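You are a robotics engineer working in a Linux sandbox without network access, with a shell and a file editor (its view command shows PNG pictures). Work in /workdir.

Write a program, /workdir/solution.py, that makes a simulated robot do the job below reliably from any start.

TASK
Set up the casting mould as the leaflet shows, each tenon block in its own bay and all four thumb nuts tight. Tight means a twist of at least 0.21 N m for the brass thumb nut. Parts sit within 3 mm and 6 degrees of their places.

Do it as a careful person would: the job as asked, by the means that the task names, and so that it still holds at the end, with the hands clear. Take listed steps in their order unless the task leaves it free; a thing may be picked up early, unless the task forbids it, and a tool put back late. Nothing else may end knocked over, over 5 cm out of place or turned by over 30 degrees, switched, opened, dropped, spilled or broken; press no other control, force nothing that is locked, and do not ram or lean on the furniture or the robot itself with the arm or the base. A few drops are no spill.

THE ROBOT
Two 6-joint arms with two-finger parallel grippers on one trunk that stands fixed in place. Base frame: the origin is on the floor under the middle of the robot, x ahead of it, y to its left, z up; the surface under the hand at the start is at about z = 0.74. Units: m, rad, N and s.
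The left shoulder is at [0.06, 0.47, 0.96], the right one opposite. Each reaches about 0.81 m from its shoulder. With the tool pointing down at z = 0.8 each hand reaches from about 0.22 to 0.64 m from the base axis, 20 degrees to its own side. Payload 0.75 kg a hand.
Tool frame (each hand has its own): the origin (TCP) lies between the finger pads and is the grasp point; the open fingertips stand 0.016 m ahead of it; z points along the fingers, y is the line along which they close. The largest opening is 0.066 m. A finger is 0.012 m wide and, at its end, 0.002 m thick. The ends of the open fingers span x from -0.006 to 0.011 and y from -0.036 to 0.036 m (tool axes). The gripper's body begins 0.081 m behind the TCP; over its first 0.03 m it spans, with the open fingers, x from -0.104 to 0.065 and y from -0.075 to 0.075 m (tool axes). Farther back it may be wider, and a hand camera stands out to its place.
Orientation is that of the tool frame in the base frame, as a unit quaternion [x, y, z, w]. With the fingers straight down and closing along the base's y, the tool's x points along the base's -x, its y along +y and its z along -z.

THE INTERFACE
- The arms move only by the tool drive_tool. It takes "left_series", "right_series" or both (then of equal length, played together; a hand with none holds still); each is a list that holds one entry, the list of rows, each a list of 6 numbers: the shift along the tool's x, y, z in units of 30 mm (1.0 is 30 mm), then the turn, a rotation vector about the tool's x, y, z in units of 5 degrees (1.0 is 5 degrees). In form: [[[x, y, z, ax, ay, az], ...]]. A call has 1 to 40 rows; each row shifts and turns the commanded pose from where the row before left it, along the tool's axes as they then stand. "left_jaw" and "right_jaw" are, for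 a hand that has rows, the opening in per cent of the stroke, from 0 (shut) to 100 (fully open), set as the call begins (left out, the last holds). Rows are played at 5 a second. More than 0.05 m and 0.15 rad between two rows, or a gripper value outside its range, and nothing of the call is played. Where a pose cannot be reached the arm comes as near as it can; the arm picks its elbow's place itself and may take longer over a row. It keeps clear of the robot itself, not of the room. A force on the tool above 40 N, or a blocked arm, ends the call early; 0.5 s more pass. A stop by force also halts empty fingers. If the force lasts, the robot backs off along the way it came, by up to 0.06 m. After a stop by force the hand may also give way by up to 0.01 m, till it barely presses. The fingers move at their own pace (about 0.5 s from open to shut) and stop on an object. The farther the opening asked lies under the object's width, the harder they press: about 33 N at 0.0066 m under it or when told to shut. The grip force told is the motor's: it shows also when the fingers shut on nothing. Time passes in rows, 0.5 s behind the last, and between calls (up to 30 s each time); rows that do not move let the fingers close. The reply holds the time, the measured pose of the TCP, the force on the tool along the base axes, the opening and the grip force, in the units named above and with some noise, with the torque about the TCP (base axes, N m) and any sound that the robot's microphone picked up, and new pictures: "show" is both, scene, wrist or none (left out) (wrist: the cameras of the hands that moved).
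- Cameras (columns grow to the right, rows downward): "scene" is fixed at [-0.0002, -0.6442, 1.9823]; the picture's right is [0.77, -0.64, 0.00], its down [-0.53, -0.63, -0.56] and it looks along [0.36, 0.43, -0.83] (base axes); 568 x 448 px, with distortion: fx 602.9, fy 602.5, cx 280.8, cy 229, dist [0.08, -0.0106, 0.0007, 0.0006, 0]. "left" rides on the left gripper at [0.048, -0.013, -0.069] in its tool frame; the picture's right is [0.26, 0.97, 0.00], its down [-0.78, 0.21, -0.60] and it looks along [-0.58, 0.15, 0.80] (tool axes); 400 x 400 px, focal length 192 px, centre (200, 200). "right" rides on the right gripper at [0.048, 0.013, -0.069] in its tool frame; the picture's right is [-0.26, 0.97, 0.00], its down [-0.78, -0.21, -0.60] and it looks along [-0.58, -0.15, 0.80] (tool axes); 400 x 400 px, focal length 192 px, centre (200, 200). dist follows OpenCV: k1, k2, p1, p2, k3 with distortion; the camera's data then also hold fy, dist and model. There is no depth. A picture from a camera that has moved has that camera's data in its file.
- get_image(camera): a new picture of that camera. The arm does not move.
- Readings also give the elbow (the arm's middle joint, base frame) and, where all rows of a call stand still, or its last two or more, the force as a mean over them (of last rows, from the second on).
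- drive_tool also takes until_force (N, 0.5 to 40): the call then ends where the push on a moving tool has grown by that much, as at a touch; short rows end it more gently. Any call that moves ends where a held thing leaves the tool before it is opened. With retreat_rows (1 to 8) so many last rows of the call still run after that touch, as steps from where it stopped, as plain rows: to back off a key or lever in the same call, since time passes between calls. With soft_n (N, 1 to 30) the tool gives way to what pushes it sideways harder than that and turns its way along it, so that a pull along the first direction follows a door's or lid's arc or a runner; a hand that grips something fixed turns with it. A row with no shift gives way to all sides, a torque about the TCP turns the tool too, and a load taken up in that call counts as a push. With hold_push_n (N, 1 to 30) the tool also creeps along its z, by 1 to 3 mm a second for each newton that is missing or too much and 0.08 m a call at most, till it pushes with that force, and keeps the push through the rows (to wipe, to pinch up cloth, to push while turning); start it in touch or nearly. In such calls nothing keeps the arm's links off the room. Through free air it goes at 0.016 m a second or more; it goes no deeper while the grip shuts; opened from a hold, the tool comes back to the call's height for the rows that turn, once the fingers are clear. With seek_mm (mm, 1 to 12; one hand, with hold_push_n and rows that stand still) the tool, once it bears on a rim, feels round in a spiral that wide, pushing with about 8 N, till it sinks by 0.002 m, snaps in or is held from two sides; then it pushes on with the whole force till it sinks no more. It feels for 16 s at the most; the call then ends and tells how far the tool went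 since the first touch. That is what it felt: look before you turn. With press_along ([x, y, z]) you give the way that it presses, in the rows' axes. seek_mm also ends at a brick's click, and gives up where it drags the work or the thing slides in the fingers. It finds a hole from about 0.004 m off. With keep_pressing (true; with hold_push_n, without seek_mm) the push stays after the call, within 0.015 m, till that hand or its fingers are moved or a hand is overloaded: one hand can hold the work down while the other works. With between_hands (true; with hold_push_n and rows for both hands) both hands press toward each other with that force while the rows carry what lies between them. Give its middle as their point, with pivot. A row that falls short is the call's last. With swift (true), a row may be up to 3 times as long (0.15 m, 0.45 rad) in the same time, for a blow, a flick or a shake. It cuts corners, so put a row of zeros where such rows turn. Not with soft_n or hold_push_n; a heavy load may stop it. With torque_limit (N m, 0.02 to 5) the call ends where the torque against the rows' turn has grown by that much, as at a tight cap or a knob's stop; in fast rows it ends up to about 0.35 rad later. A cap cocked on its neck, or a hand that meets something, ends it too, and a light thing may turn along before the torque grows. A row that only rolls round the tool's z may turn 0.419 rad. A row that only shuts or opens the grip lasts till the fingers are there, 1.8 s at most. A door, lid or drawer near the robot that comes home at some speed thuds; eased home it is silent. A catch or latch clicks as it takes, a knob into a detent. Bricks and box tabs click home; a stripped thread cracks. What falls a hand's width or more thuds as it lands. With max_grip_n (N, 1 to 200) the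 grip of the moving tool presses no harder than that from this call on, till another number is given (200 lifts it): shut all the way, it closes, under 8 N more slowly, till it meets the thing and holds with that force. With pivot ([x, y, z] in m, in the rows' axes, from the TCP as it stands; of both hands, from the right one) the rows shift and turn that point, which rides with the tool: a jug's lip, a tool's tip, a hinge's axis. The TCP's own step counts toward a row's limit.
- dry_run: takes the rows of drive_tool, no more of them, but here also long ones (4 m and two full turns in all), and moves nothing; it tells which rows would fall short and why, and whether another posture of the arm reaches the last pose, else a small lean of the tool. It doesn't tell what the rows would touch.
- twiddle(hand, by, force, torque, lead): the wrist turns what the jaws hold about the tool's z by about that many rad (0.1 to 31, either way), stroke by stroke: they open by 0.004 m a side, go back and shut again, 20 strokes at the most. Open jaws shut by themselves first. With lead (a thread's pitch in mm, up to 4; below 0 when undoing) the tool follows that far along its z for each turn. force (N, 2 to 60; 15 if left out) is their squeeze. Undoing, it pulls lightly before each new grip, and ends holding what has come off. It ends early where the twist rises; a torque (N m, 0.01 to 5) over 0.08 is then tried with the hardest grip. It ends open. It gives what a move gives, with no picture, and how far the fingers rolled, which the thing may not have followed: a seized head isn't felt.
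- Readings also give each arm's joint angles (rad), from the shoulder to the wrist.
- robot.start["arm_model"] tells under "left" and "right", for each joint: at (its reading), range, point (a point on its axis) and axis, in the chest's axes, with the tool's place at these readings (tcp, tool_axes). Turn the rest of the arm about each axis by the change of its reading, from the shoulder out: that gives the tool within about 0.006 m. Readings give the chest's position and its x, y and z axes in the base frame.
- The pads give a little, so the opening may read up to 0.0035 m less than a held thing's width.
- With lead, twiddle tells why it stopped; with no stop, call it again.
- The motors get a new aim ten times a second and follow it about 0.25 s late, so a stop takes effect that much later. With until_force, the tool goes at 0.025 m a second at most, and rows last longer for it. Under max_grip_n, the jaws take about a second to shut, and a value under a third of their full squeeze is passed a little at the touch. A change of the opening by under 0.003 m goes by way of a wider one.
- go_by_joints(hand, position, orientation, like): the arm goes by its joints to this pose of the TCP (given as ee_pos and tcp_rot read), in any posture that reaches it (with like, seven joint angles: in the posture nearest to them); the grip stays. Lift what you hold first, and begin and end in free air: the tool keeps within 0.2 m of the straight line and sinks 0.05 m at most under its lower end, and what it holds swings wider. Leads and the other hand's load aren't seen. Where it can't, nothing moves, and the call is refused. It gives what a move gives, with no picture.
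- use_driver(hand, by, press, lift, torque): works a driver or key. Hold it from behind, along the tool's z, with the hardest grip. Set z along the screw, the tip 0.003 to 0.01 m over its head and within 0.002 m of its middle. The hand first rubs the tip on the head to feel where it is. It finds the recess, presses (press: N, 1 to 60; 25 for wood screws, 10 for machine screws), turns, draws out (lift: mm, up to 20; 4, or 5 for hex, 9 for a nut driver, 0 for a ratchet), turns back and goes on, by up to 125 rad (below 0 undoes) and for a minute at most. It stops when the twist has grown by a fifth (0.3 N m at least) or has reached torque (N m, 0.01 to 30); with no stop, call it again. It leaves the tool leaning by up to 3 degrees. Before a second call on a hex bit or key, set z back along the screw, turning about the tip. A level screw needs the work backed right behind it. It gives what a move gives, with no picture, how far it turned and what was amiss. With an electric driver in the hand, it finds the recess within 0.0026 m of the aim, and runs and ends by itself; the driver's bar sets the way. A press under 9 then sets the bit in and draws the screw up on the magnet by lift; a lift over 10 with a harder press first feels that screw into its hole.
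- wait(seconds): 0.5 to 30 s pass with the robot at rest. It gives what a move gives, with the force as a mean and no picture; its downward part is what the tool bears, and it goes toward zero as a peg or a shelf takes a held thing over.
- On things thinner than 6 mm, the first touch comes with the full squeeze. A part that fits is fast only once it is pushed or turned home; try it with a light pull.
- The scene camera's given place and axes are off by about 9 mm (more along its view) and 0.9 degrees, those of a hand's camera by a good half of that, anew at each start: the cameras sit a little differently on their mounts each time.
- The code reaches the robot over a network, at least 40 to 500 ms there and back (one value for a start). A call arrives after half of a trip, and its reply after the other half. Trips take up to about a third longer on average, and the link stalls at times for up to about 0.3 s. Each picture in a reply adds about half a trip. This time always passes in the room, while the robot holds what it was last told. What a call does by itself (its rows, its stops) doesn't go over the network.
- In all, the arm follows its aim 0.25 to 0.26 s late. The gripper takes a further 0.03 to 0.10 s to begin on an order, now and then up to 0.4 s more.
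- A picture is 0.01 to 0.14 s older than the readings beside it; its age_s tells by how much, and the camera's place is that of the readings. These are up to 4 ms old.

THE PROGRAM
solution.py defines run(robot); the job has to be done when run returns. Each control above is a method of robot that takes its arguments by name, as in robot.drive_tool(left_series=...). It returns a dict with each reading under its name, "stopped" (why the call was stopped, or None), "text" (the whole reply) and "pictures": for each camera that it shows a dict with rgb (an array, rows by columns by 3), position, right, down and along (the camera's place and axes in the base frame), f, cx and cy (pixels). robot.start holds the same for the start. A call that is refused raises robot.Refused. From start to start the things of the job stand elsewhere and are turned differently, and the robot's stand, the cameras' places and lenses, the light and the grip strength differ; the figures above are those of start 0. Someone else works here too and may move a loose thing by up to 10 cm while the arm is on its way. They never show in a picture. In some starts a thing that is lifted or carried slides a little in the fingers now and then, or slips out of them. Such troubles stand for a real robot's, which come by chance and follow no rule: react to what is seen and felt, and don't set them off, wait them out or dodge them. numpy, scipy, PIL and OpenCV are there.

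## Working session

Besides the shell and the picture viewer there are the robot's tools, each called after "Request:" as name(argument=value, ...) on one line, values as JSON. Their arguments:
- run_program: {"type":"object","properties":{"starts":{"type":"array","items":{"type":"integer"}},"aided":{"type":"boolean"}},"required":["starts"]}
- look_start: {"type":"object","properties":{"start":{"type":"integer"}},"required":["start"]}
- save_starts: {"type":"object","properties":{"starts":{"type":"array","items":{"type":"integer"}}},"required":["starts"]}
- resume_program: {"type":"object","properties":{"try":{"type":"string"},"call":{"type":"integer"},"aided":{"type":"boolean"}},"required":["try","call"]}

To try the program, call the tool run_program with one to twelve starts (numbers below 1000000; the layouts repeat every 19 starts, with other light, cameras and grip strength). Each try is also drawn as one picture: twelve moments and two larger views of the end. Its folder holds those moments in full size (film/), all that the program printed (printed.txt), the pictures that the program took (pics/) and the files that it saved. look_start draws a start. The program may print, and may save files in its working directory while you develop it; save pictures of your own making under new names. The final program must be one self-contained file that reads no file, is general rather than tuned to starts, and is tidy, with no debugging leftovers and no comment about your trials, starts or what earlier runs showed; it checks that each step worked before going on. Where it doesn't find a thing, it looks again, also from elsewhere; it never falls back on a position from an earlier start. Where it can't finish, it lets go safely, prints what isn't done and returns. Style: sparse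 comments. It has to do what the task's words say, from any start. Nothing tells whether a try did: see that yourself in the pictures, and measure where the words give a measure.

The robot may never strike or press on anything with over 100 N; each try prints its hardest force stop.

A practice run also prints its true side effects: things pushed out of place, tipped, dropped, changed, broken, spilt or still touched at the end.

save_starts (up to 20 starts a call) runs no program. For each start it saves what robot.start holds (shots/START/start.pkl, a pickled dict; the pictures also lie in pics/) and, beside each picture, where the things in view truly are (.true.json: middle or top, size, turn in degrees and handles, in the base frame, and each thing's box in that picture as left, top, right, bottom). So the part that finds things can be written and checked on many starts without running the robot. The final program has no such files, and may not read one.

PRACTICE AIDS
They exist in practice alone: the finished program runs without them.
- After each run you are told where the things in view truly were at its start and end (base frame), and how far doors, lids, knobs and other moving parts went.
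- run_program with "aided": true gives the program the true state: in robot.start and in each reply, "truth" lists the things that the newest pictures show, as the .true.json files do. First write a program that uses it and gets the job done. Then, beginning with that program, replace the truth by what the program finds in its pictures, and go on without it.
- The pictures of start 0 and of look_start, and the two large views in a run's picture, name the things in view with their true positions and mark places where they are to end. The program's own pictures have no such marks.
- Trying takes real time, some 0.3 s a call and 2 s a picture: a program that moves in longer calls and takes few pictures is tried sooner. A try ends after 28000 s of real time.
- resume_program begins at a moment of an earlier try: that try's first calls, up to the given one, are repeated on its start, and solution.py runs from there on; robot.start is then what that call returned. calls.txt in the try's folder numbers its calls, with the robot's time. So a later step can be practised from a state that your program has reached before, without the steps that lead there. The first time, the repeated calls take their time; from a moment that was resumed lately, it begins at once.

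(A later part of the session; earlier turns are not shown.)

```bash
cd /workdir; cat src/f_arm.py src/g_plan.py
```

```text
# ---------------------------------------------------------------- the arms

UPPER_ARM, FOREARM, TOOL_LENGTH = np.array([0.06, 0, 0.3]), 0.3, 0.1997
FLANGE = np.array([[0, 0, 1.0], [0, 1, 0], [-1, 0, 0]])
LOWER = np.array([-2.0, -1.6, 0.4, -2.9, 0.22, -2.9])
UPPER = np.array([2.0, 1.21, 2.73, 2.9, 2.1, 2.9])
DOWN = np.diag([-1.0, 1, -1])
PARKED = np.array([0, -0.5, 2.0, 0, 1.55, 0])
PINCH = np.array([2.5, 0, 12]) * MM
TIPS = np.array([(x, 0, 16) for x in (-2.3, 7.3)]) * MM
SOFTNESS = np.array([0, 1.0, 1.1, 0, 6.0, 0])


class Trouble(Exception):
    """A step went wrong in a way that another attempt may put right."""


class Halted(Trouble):
    """The arm stopped on force."""


def chain(q):
    """Points on the joint axes, the axes and the tool's pose, all in the shoulder's frame."""
    waist = rot_z(q[0])
    elbow = waist @ rot_y(q[1]) @ UPPER_ARM
    forearm = waist @ rot_y(q[1] + q[2] - np.pi / 2)
    wrist = elbow + FOREARM * forearm[:, 0]
    hand = forearm @ rot_x(q[3]) @ rot_y(q[4])
    R = hand @ rot_x(q[5]) @ FLANGE
    points = np.array([0 * elbow, 0 * elbow, elbow, wrist, wrist, wrist])
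    axes = np.array([UP, waist[:, 1], waist[:, 1], forearm[:, 0], hand[:, 1], hand[:, 0]])
    return points, axes, pose(wrist + TOOL_LENGTH * R[:, 2], R)


def forward(q):
    return chain(q)[2]


def joints_for(T):
    """Joint angles for tool poses in the shoulder's frame. Beyond reach the elbow is straight."""
    wrist = T[..., :3, 3] - TOOL_LENGTH * T[..., :3, 2]
    x, y, z = np.moveaxis(wrist, -1, 0)
    a, b, d, bend = norm(UPPER_ARM), FOREARM, norm(wrist, axis=-1), np.arctan2(UPPER_ARM[0], UPPER_ARM[2])
    waist = np.arctan2(y, x)
    shoulder = np.arctan2(np.hypot(x, y), z) - np.arccos(np.clip((a * a + d * d - b * b) / (2 * a * d), -1, 1)) - bend
    elbow = np.pi - np.arccos(np.clip((a * a + b * b - d * d) / (2 * a * b), -1, 1)) + bend
    c, s, cp, sp = np.cos(waist), np.sin(waist), np.sin(shoulder + elbow), -np.cos(shoulder + elbow)
    forearm = np.stack([np.stack(row, -1) for row in ((c * cp, s * cp, -sp), (-s, c, 0 * c), (c * sp, s * sp, cp))], -2)
    W = forearm @ T[..., :3, :3] @ FLANGE.T
    return np.stack([waist, shoulder, elbow, np.arctan2(W[..., 1, 0], -W[..., 2, 0]), np.arccos(W[..., 0, 0].clip(-1, 1)),
                     np.arctan2(W[..., 0, 1], W[..., 0, 2])], -1)


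def strain(q):
    """A cost that grows as joints near their limits, and is infinite beyond them."""
    room = np.minimum(q - LOWER, UPPER - q)
    cost = ((1 - room / [0.3, 0.12, 0.6, 0.8, 0.5, 0.8]).clip(0) ** 2 * [1, 1, 2.4, 1, 1, 1]).sum(-1)
    return np.where(room.min(-1) > 0, cost + 0.03 * (q[..., 3] ** 2 + q[..., 5] ** 2), np.inf)


def lag(q, way):
    """How far the soft joints come to rest from their aim, given the way each last moved."""
    reach = np.hypot(*chain(q)[0][3, :2])
    return np.array([0, 0.036 * reach, 0.009, 0, 0, 0]) - way * np.array([0.004, 0.027 * reach, 0.008, 0.004, 0.004, 0.004])


def ramp(start, end, step=0.045):
    """Joint angles, row by row, that ease from one posture to another."""
    samples = [forward(start + share * (end - start)) for share in np.linspace(0, 1, 7)]
    steps = np.array([gap(a, b) for a, b in zip(samples, samples[1:])])
    count = 6 * max(norm(steps[:, :3], axis=1).max() / step, norm(steps[:, 3:], axis=1).max() / (3 * step))
    count = int(np.ceil(count))
    shares = np.cumsum(np.r_[0.5, np.ones(count - 1), 0.5]) / count if count > 1 else [1.0]
    return [start + share * (end - start) for share in shares]


class Arm:
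    """One arm. It learns from its camera how far its true pose lies from its readings."""

    PRIOR = np.r_[[1.7 * DEG] * 6, 20 * MM, 20 * MM, 5 * MM, [0.7 * DEG] * 3, [4 * MM] * 3, [0.4 * DEG] * 3]

    def __init__(self, robot, name):
        self.robot, self.name = robot, name
        self.signs = np.array([-1, 1, 1, -1, 1, -1]) if name == 'left' else np.ones(6)
        start = robot.start
        self.shoulder = pose(self.told(start)[:3, 3] - forward(self.angles(start))[:3, 3])
        self.mount = inv(self.told(start)) @ View(start['pictures'][name]).T
        self.origin, self.drift = self.shoulder, np.eye(4)
        self.errors, self.cov, self.fixes = np.zeros(18), np.diag(self.PRIOR ** 2), []
        self.held = self.hold = self.grip = self.width = None
        self.read(start)
        self.lose_aim()

    def lose_aim(self):
        self.aim, self.wanted, self.way, self.adrift = self.q, self.q, np.zeros(6), True
        self.trim, self.landings = np.zeros(6), 0

    def told(self, reply):
        return pose(reply[f'{self.name}_ee_pos'], Rotation.from_quat(reply[f'{self.name}_tcp_rot']).as_matrix())

    def angles(self, reply):
        return np.array(reply[f'{self.name}_joint angles'])[[0, 1, 3, 4, 5, 6]] * self.signs

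    def read(self, reply):
        self.q = self.refined(self.angles(reply), self.told(reply), 8e-4)
        self.opening = reply[f'{self.name}_grip_width'] / MM
        self.reply = reply

    def refined(self, q, told, doubt):
        """Joint angles that agree better with the told pose of the tool, which is read more finely."""
        points, axes, T = chain(q)
        weight = 1 / np.repeat([1e-4, 7e-4], 3)
        J = np.hstack([np.cross(axes, T[:3, 3] - points), axes]).T * weight[:, None]
        return q + np.linalg.solve(J.T @ J + np.eye(6) / doubt ** 2, J.T @ (gap(self.shoulder @ T, told) * weight))

    @property
    def base(self):
        return nudged(self.origin, self.errors[6:12])

    def tool(self, q=None):
        return self.drift @ self.base @ forward((self.q if q is None else q) + self.errors[:6])

    def solve(self, T):
        return joints_for(inv(self.drift @ self.base) @ T) - self.errors[:6]

    def links(self, q):
        """Poses of the upper arm and the forearm, each with its z along it."""
        points, axes, _ = chain(q + self.errors[:6])
        ways = unit(points[2:4] - points[1:3])
        return [self.base @ pose(start, np.column_stack([np.cross(axes[1], way), axes[1], way]))
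                for start, way in zip(points[1:3], ways)]

    def bodies(self, q=None):
        """The arm as it stands in the other arm's way and sight."""
        q, hand = self.q if q is None else q, fingers(self.opening)
        for *spans, _ in HAND_BOXES:
            hand.span(*(np.array(spans) + [-6, 6]), 'black', 0)
        return [Body(hand, self.tool(q))] + [Body(LINK, T) for T in self.links(q)]

    def camera(self, q):
        """The camera's expected pose and how it depends on the errors."""
        base = self.base
        points, axes, T = chain(q + self.errors[:6])
        tool = base @ T
        camera = tool @ nudged(self.mount, self.errors[12:])
        axes, eye = axes @ base[:3, :3].T, camera[:3, 3]
        J = np.zeros((6, 18))
        J[:, :6] = np.hstack([np.cross(axes, eye - apply(base, points)), axes]).T
        J[:, 6:12] = np.eye(6)
        J[:3, 9:12] = np.cross(np.eye(3), eye - base[:3, 3]).T
        J[:3, 12:15] = J[3:, 15:] = tool[:3, :3]
        return camera, J

    def learn(self):
        for _ in range(3):
            info, pull = np.diag(self.PRIOR ** -2), -self.errors / self.PRIOR ** 2
            for q, seen, weight in self.fixes:
                camera, J = self.camera(q)
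                miss = gap(camera, seen)
                doubt = np.linalg.inv(np.eye(6) + weight @ J @ self.cov @ J.T) @ weight
                weight = weight / (1 + (miss @ doubt @ miss / 25) ** 2)
                info, pull = info + J.T @ weight @ J, pull + J.T @ weight @ miss
            self.errors = self.errors + np.linalg.solve(info, pull)
            self.cov = np.linalg.inv(info)

    def place_view(self, view, scene, play=1e-3):
        """Put a view of this hand where the readings and the landmarks say. Gives information and support."""
        view.T, J = self.camera(view.q)
        tool = self.base @ forward(view.q + self.errors[:6])
        view.hand = [Body(fingers(view.opening), tool)]
        if self.held:
            view.hand.append(Body(self.held.shape, tool @ self.grip))
        expected, plate = view.T, PLATE.T.copy()
        info, fit = locate_camera(view, scene, 2 * J @ self.cov @ J.T + spread(0.5, 0.1), play)
        if fit < 0.3:
            for body in view.hand:
                body.T = expected @ inv(view.T) @ body.T
            view.T, PLATE.T[:], info = expected, plate, 0 * info
        return info, fit

    def add_fix(self, view, info):
        if info.any():
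            weight = np.linalg.inv(np.eye(6) + info @ spread(0.3, 0.05)) @ info
            others = [fix for fix in self.fixes[10:] if norm(fix[0] - view.q) > 0.1]
            self.fixes = self.fixes[:10] + others[-40:] + [(view.q, view.T.copy(), weight)]
            self.learn()

    def calibrate(self, views):
        """Find the errors from scratch, beginning with the view that fits best. Gives how many views agree."""
        ranked = sorted(views, key=lambda view: -self.place_view(view, FURNITURE)[1])
        for first in range(3):
            self.errors, self.cov, self.fixes = np.zeros(18), np.diag(self.PRIOR ** 2), []
            for view in ranked[first:] + ranked[:first]:
                self.add_fix(view, self.place_view(view, FURNITURE)[0])
            if len(self.fixes) > 0.7 * len(views):
                break
        self.fixes = []
        found = [(view, self.place_view(view, FURNITURE)[0]) for view in views]
        self.cov = np.diag(self.PRIOR ** 2)
        for view, info in found:
            self.add_fix(view, info)
        return len(self.fixes)

    def rows(self, path):
        """Rows for drive_tool, each with the posture that it aims at."""
        rows, last = [], self.aim
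        for q in path:
            step = gap(forward(last), forward(q))
            parts = int(max(norm(step[:3]) / 0.047, norm(step[3:]) / 0.14)) + 1
            for aim in np.linspace(last, q, parts + 1)[1:]:
                T, last = inv(forward(last)) @ forward(aim), aim
                rows.append((np.r_[T[:3, 3] / 0.03, rotvec(T[:3, :3]) / (5 * DEG)].tolist(), aim))
        return rows

    def drive(self, path, jaw=None, **options):
        """Aim at the postures of a path one after another. `jaw` is the opening in mm."""
        rows = self.rows(path)
        if jaw is not None:
            options[f'{self.name}_jaw'] = float(np.clip(jaw / 0.66, 0, 100))
        for begin in range(0, len(rows), 40):
            series, aims = zip(*rows[begin:begin + 40])
            self.read(self.robot.drive_tool(**{f'{self.name}_series': [list(series)]}, **options))
            self.aim = aims[-1]
            if self.reply['stopped']:
                self.lose_aim()
                why = self.reply['stopped']
                raise (Halted if 'force' in why else Trouble)(f'the {self.name} arm stopped: {why}')

    def follow(self, path, jaw=None, **options):
        """Pass through postures, aiming beyond them by the joints' lag."""
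        aims = []
        for q in path:
            self.way, self.wanted = (self.way + (q - self.wanted) / 0.002).clip(-1, 1), q
            aims.append(q - lag(q, self.way) + self.trim)
        self.drive(aims, jaw, **options)

    def glide(self, T, step, jaw=None):
        """Go straight to a pose, in rows of `step` at the most."""
        start = self.tool(self.wanted)
        way = gap(start, T)
        count = int(max(norm(way[:3]), 0.1 * norm(way[3:])) / step) + 1
        self.follow([self.solve(nudged(start, way * (k + 1) / count)) for k in range(count)], jaw)

    def set_jaw(self, jaw, rows=2):
        self.drive([self.aim] * rows, jaw)

    def miss(self, T, points):
        """How far points of the tool frame lie from where a pose wants them; height counts for less."""
        return norm((apply(self.tool(), points) - apply(T, points)) * [1, 1, 0.4], axis=1).max()

    def give(self, T, point):
        """The way in which the aim must pass a blocked point for the soft arm to press it straight down."""
        points, axes, _ = chain(self.solve(T))
        levers = np.cross(axes, apply(inv(self.base), point) - points) @ self.base[:3, :3].T
        way = levers.T @ (SOFTNESS * levers[:, 2])
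        return -way / way[2]

    def descend(self, T, way=-UP, jaw=None):
        """Come down to a pose from a little above it, every joint always from the same side."""
        target = self.solve(T)
        lead = self.solve(shifted(T, -0.01 * way)) - target
        extra = np.where(np.abs(lead) < 0.007, np.where(lead < -0.002, -0.007, 0.007) - lead, 0)
        path = [target + share * lead + early * extra
                for share, early in ((1, 1), (1, 1), (0.7, 0.3), (0.4, 0), (0.17, 0), (0, 0))]
        self.follow(path, jaw)

    def correct(self, T):
        """Trim the aim toward a pose; the landings scatter, so each one counts for less than the last."""
        self.landings += 1
        self.trim = (self.trim + max(1 / self.landings, 0.35) * (self.solve(T) - self.q)).clip(-0.04, 0.04)

    def land(self, T, points, tolerance, tries=6, jaw=None, way=-UP):
        """Descend to a pose in free air again and again, until it is met."""
        for _ in range(tries):
            self.descend(T, way, jaw=jaw)
            if self.miss(T, points) < tolerance:
                return True
            self.correct(T)
        return False

    def press(self, depth, step=2.5 * MM):
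        """Aim lower by `depth`; where something is in the way, the soft arm bears on it lightly."""
        self.glide(shifted(self.tool(self.wanted), -depth * UP), step)

    def relax(self, jaw=None):
        """Take the aim back to the height that the hand has, so that it stops bearing down."""
        T = self.tool(self.wanted)
        self.wanted = self.solve(shifted(T, max(self.tool()[2, 3] - T[2, 3], 0) * UP))
        self.follow([self.wanted], jaw)

    def twist(self):
        """The torque that is read about the vertical through the point between the fingertips."""
        lever = self.told(self.reply)[:3, :3] @ PINCH
        return self.reply[f'{self.name}_torque'][2] - np.cross(lever, self.reply[f'{self.name}_wrist_force'])[2]

    def anchor(self, q):
        """Go to a posture by an absolute order, so that the commanded pose is known again."""
        T, like = self.shoulder @ forward(q), np.insert(q * self.signs, 2, 0)
        self.read(self.robot.go_by_joints(hand=self.name, position=T[:3, 3].tolist(), like=like.tolist(),
                                          orientation=Rotation.from_matrix(T[:3, :3]).as_quat().tolist()))
        self.lose_aim()
        if not self.reply['stopped']:
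            self.aim, self.adrift = q, False

    def picture(self):
        view = Sight(self.robot.get_image(camera=self.name)['pictures'][self.name])
        view.q = self.q = self.refined(self.q, view.T @ inv(self.mount), 3e-3)
        view.opening = self.opening
        return view

# ---------------------------------------------------------------- planning

# The wall on the left and the plate that carries the arms, in the base frame.
< truncated lines 314-408 >
... of part: the tool's poses in the part's frame, the widths in mm, and costs."""

    def __init__(self, kind):
        rows = []
        for axis, along, across in self.pinches(kind):
            long, short = (k for k in range(3) if k != axis)
            closing, step = np.eye(3)[axis], 5 if kind.is_round else 10
            for sign, angle in itertools.product((1,) if kind.is_round else (1, -1), np.arange(0, 360, step) * DEG):
                ahead = rot(closing * angle) @ np.eye(3)[short]
                R = np.column_stack([np.cross(sign * closing, ahead), sign * closing, ahead])
                for u, w in itertools.product(along, across):
                    point = (u * np.eye(3)[long] + w * np.eye(3)[short]) * MM
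                    if kind is NUT or w * ahead[short] <= 0 and (kind not in BLOCKS or u * ahead[long] <= 0):
                        shallow = abs(w) * MM / kind.half[short]
                        cost = 0.35 * (u / (12 if kind in BLOCKS else 30)) ** 2 + 0.5 * shallow ** 2
                        rows.append((pose(point - R @ PINCH, R), 2 * kind.half[axis] / MM, cost))
        self.tools, self.widths, self.costs = (np.array(column) for column in zip(*rows))

    @staticmethod
    def pinches(kind):
        """For each axis that the fingers may close along: where they may pinch, along and across the part (mm)."""
        def both(*values):
            return sorted({sign * value for value in values for sign in (1, -1)})

        if kind in BLOCKS:
            return [(0, both(0, 7), both(0, 7)), (1, both(0, 10), both(0, 7)), (2, both(0, 10), both(0, 7))]
        return {END_WALL: [(1, both(0, 8, 39, 47, 54), both(8, 15))],
                BAY_WALL: [(1, both(0, 12, 24, 36, 46, 55, 63), both(7, 14))],
                BAR: [(1, both(0, 15, 30, 45, 60), both(0, 1.5, 3))],
                WASHER: [(1, [0], both(0, 1.5, 3))],
                NUT: [(1, [0], [2, 4])]}[kind]


GRASPS = {kind: Grasps(kind) for kind in KINDS}


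def spun(kind, T):
    return [T @ pose(R=rot_z(a * DEG)) for a in range(0, 360, 10 if kind.is_round else 360)]


def hand_room(T, opening, scene, most):
    """Clearance of the hand, where the bulk behind the fingers needs four times as much as they do."""
    points = hand_at(np.eye(4), opening)
    near = points[:, 2] > -0.035
    points = apply(T, points)
    room = clearance(points[near], scene, most)
    return min(room, clearance(points[~near], scene, 4 * most) / 4) if room > -3 * MM else room


class Site:
    """Poses that a part may have, and what it costs each arm to be there with each grasp."""

    def __init__(self, arms, kind, poses, surcharges, scene, gaps, rise, margin, tools=None, skews=SKEWS[:1], sag=0.0):
        self.kind, self.scene, self.gaps, self.margin, self.sag, self.known = kind, scene + [ROOM], gaps, margin, sag, {}
        self.widths = GRASPS[kind].widths
        self.tools = GRASPS[kind].tools if tools is None else tools
        twists = np.array([pose(PINCH) @ pose(R=rot(np.array([a, 0, b]) * DEG)) @ pose(-PINCH) for a, b in skews])
        self.poses, self.twists = np.repeat(poses, len(skews), 0), np.tile(twists, (len(poses), 1, 1))
        surcharges = np.add.outer(surcharges * np.ones(len(poses)), 0.15 * norm(skews, axis=1)).ravel()
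        self.cost = np.full((len(arms), len(self.poses), len(self.tools)), np.inf, np.float32)
        for k, (where, twist) in enumerate(zip(self.poses, self.twists)):
            T = where @ self.tools @ twist
            bottom = where[2, 3] - kind.depth(where[:3, :3])
            lean = np.arccos(-T[:, 2, 2].clip(-1, 1))
            fine = (lean < 66 * DEG) & ((T[:, 2, :3] @ TIPS.T).min(1) + T[:, 2, 3] > bottom - (tools is not None))
            fine &= (T[:, 2, :3] @ BULK.T).min(1) + T[:, 2, 3] > TABLE_Z
            low, high = T[fine], T[fine] + pose(rise * UP) - np.eye(4)
            for a, arm in enumerate(arms):
                self.cost[a, k, fine] = (np.maximum(strain(arm.solve(low)), strain(arm.solve(high)))
                                         + 0.6 * lean[fine] ** 2 + surcharges[k])

    def tool(self, k, n):
        return self.poses[k] @ self.tools[n] @ self.twists[k]

    def allows(self, k, n, width=None):
        """The widest opening that leaves the hand room, or 0; then that grasp is struck off."""
        if (k, n) not in self.known:
            T, width, margin = shifted(self.tool(k, n), -self.sag * UP), width or self.widths[n], self.margin
            scene = self.scene + [Body(self.kind.shape, self.poses[k])]
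            openings = [min(width + 2 * g, 66) for g in self.gaps] * int(hand_room(T, width, self.scene, margin) >= margin)
            self.known[k, n] = next((o for o in openings if hand_room(T, o, scene, margin) >= margin), 0)
            if not self.known[k, n]:
                self.cost[:, k, n] = np.inf
        return self.known[k, n]

    def best(self, a, n, width=None):
        """The cheapest pose that an arm can serve with a grasp, or None."""
        while np.isfinite(self.cost[a, :, n].min()):
            k = self.cost[a, :, n].argmin()
            if self.allows(k, n, width):
                return k
        return None


def seat_site(arms, seat, scene, margin, tools=None):
    """The poses in which a part may be let go: in its seat, or far enough in to slide the rest of the way."""
    kind, poses, surcharges = seat.kind, [], []
    ways = {BAY_WALL: [(22, 0), (28, 0), (31, 4), (31, -4), (34, 6), (34, -6), (36, 8), (36, -8)],
            BAR: [(0, 0), (3, 0), (8, 0)], WASHER: [(0, 0), (2, 0), (6, 0)]}
    for drop, tilt in ways.get(kind, [(0, 0), (1.5, 0)]):
        middle = pose(((seat.entry + drop * MM) / 2 - kind.half[2]) * UP)
        T = seat.T @ middle @ pose(R=rot_x(tilt * DEG)) @ inv(middle) @ pose(drop * MM * UP)
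        alike = [same for turn in kind.turns for same in spun(kind, T @ turn)]
        poses, surcharges = poses + alike, surcharges + [abs(drop - 22 * (kind is BAY_WALL)) / 12 + abs(tilt) / 8] * len(alike)
    sag = 2.5 * MM * (margin > MM and not kind.is_round)
    return Site(arms, kind, poses, np.array(surcharges), scene, (6, 4, 2.5), 0.03, margin, tools, sag=sag)


def staging_site(arms, kind, scene, margin, tools=None):
    """Free, level places where a part can be put down to be taken anew."""
    rests = [turn[:3, :3] for turn in kind.turns]
    if kind in BLOCKS:
        rests = [rot_x(a * DEG) for a in range(0, 360, 90)]
    elif kind is NUT:
        rests += [rot_y(np.pi / 2), rot_y(-np.pi / 2)]
    options = [(R, 2.0 * (kind.is_round and abs(R[2, 2]) < 0.5), kind.depth(R)) for R in rests]
    if tools is not None:
        options += [(R, 6.0, kind.depth(R)) for R in (leaning(0, tilt * DEG) @ tools[0, :3, :3].T for tilt in (0, 25))]
        options = [(R, cost, max(depth, margin + MM - (apply(tools[0], TIPS) @ R[2]).min())) for R, cost, depth in options]
    spots = [(x, y) for y in (-40, 40, -120, 120, -200, 200, -290, 290) for x in (-185, -225)]
    spots += [(x, y) for y in (-290, 250) for x in (-50, 40)]
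    poses, surcharges, used = [], [], []
    for spot in np.array(spots) * MM:
        level = level_under(np.r_[spot, 0.2], FURNITURE)
        if len(used) > 6 or any(norm(spot - other) < 0.06 for other in used):
            continue
        for yaw, (R, cost, depth) in itertools.product(range(0, 360, 30), options):
            T = pose((*spot, level + depth), rot_z(yaw * DEG) @ R)
            outline = apply(T, kind.rim)
            outline[:, 2] = level + 0.008
            if outline[:, 0].min() > -0.29 and clearance(outline, [body for body in scene if body is not TABLE], 0.02) > (
                    0.018 if level < -MM else 0.007) and clearance(outline, [b for b in scene if isinstance(b, Part)]) > 0.02:
                poses, surcharges = poses + [T], surcharges + [cost]
        used += [spot] * any(np.allclose(T[:2, 3], spot) for T in poses)
    return Site(arms, kind, np.reshape(poses, (-1, 4, 4)), np.array(surcharges), scene, (8, 5), HOVER, margin, tools)


class Plan:
    """The first leg of a part's way to its seat: who takes it how, and where it is put down if not in its seat."""

    def __init__(self, cost, arm, tool, width, opening, direct=False, stop=None):
        self.cost, self.arm, self.tool, self.width, self.opening = cost, arm, tool, width, opening
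        self.direct, self.stop = direct, stop


def direct_plan(arms, source, target, costs):
    total = source.cost.min(1) + 1.5 * target.cost.min(1) + costs
    while np.isfinite(total.min()):
        a, n = np.unravel_index(total.argmin(), total.shape)
        k = source.best(a, n) if target.best(a, n) is not None else None
        cost = source.cost[a, :, n].min() + 1.5 * target.cost[a, :, n].min() + costs[n]
        if k is not None and cost <= total[a, n]:
            return Plan(cost, arms[a], source.tool(k, n), source.widths[n], source.allows(k, n), True)
        total[a, n] = cost if k is not None else np.inf
    return None


def staged_plan(arms, source, staging, target, costs, stops):
    """The cheapest way to the seat with so many stops on the table."""
    for site in (source, target):
        for a, n in np.argwhere(np.isfinite(site.cost.min(1))):
            site.best(a, n)
    while len(staging.poses):
        holding, resting = [1.5 * target.cost.min(1) + costs], []
        for _ in range(stops):
            resting.append((staging.cost + holding[-1][:, None]).min((0, 2)) + 2.0)
            holding.append((staging.cost + resting[-1][:, None]).min(1) + 0.5 * costs)
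        total = source.cost.min(1) + holding.pop()
        if not np.isfinite(total.min()):
            break
        first = a, n = np.unravel_index(total.argmin(), total.shape)
        visits = []
        while resting:
            k = (staging.cost[a, :, n] + resting.pop()).argmin()
            visits.append((k, n))
            a, n = np.unravel_index((staging.cost[:, k] + holding.pop()).argmin(), total.shape)
            visits.append((k, n))
        if all([staging.allows(*visit) for visit in visits]):
            (a, n), k = first, source.best(*first)
            return Plan(total.min(), arms[a], source.tool(k, n), source.widths[n], source.allows(k, n),
                        stop=staging.poses[visits[0][0]])
    return None


def awkward_plan(arms, part, scene):
    """A shallow or askew hold on a part that no regular grasp reaches, to carry it to a better place."""
    kind, plans = part.kind, []
    arm = min(arms, key=lambda arm: norm(arm.base[:3, 3] - part.T[:3, 3]))
    outward = part.T[:3, 3] - arm.base[:3, 3]
    pad = np.array([(x, 0, z) for x in np.linspace(-2, 7, 5) for z in (15.5, 13, 10, 7)]) * MM

    def hold(x, axis):
        R = rot_z(x[0]) @ rot_x(x[1]) @ leaning(0, x[2], np.pi * (x[6] > 0))
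        closing = R[:, 1] @ part.T[:3, :3]
        normal = unit(closing * [1, 1, 0]) if kind.is_round else np.eye(3)[axis]
        T = pose(apply(part.T, x[3:6] - normal * (x[3:6] @ normal)) - R @ PINCH, R)
        skew, width = np.arccos(min(abs(closing @ normal), 1)), 2 * kind.half[axis] / MM
        return T, skew, width, min(width + 9 + 40 * skew, 66)

    def merit(x, axis):
        T, skew, _, opening = hold(x, axis)
        q, inside = arm.solve(T), kind.half - np.abs(apply(inv(part.T) @ T, pad))
        if kind.is_round:
            inside[:, 0] = 7.5 * MM - norm(kind.half[:2] - inside[:, :2], axis=1)
        bite = inside[:, [0, 2] if kind.is_round else np.arange(3) != axis].min(1).max() / MM
        beyond = np.maximum(q - UPPER, LOWER - q) + 0.015
        flaws = 200 * beyond.clip(0).sum() + 2 * max(3.5 - bite, 0) + 30 * max(skew - 0.45, 0)
        value = 0.3 * min(bite, 6) - 3 * skew - 20 * norm(x[3:6]) - flaws
        if flaws > 8:
            return value - 8
        return value + min(hand_room(T, opening, scene + [ROOM, part], 2 * MM), hand_room(T, opening - 8, scene, 2 * MM)) / MM

    for axis in [1] if kind.is_round else [k for k in range(3) if kind.half[k] < 0.025 and abs(part.T[2, k]) < 0.7]:
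        for _ in range(2):
            x, value = climb(lambda swarm: np.array([merit(x, axis) for x in swarm]),
                             (np.arctan2(outward[1], outward[0]), 0, 0.55, *(0.6 * kind.half * part.T[2, :3]), -0.7),
                             np.array([0.7, 0.2, 0.25, *(0.45 * kind.half), 1]), 300, 8)
            T, _, width, opening = hold(x, axis)
            if value > -2 and np.isfinite(strain(arm.solve(T))):
                plans.append(Plan(20 - value, arm, T, width, opening))
    return min(plans, key=lambda plan: plan.cost, default=None)


def plan_for(arms, part, seat, scene, quick=False):
    """How to begin bringing a part to its seat, or None. A dear direct way is weighed against ways with stops."""
    kind, costs = part.kind, GRASPS[part.kind].costs
    for margin in (1.4 * MM, 0.6 * MM):
        source = Site(arms, kind, spun(kind, part.T), 0, scene, (9, 6, 4), HOVER, margin, skews=SKEWS)
        target = seat_site(arms, seat, scene, margin)
        plans = [direct_plan(arms, source, target, costs)]
        if quick:
            return plans[0]
        if plans[0] is None or plans[0].cost > 4:
            staging = staging_site(arms, kind, scene, margin)
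            for stops in (1, 2, 3):
                if stops == 1 or not any(plans):
                    plans.append(staged_plan(arms, source, staging, target, costs, stops))
        if any(plans):
            return min(filter(None, plans), key=lambda plan: plan.cost)
    return awkward_plan(arms, part, scene)



class Stroke:
    """The longest clockwise sweep that an arm can make round a nut, leaning its hand where the nut is far off."""

    STEP = 7.5 * DEG

    def __init__(self, arms, seat, scene):
        self.seat, options, lower = seat, [], seat.place[2, 3] - (NUT_DOWN - 2) * MM
        for arm, lean in itertools.product(arms, np.arange(0, 69, 4) * DEG):
            outward = seat.T[:3, 3] - arm.base[:3, 3]
            attitudes = np.array([leaning(np.arctan2(outward[1], outward[0]) - k * self.STEP, lean) for k in range(-12, 13)])
            tools = self.tools(attitudes)
            q = arm.solve(tools)
            fine = [reached and hand_room(shifted(T, -lower * UP), 44, scene, 3 * MM) > 2 * MM
                    for reached, T in zip((strain(q) < 1.6) & (q[:, 2] > 0.7), tools)]
            for arc in (list(steps) for clear, steps in itertools.groupby(range(25), fine.__getitem__) if clear):
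                options.append((len(arc) - 3 * lean - 2 * strain(q[arc]).mean(), arm, attitudes[arc], 12 - arc[0]))
        if not any(len(option[2]) > 4 for option in options):
            raise Trouble('no hand has room to turn the nut')
        _, self.arm, self.long, outward = max(options, key=lambda option: option[0])
        last = min(max(outward, 5), len(self.long) - 1)
        self.short = self.long[max(last - 5, 0):last + 1]

    def tools(self, attitudes):
        return poses_of(self.seat.T[:3, 3] + 4 * MM * UP - attitudes @ PINCH, attitudes)
```

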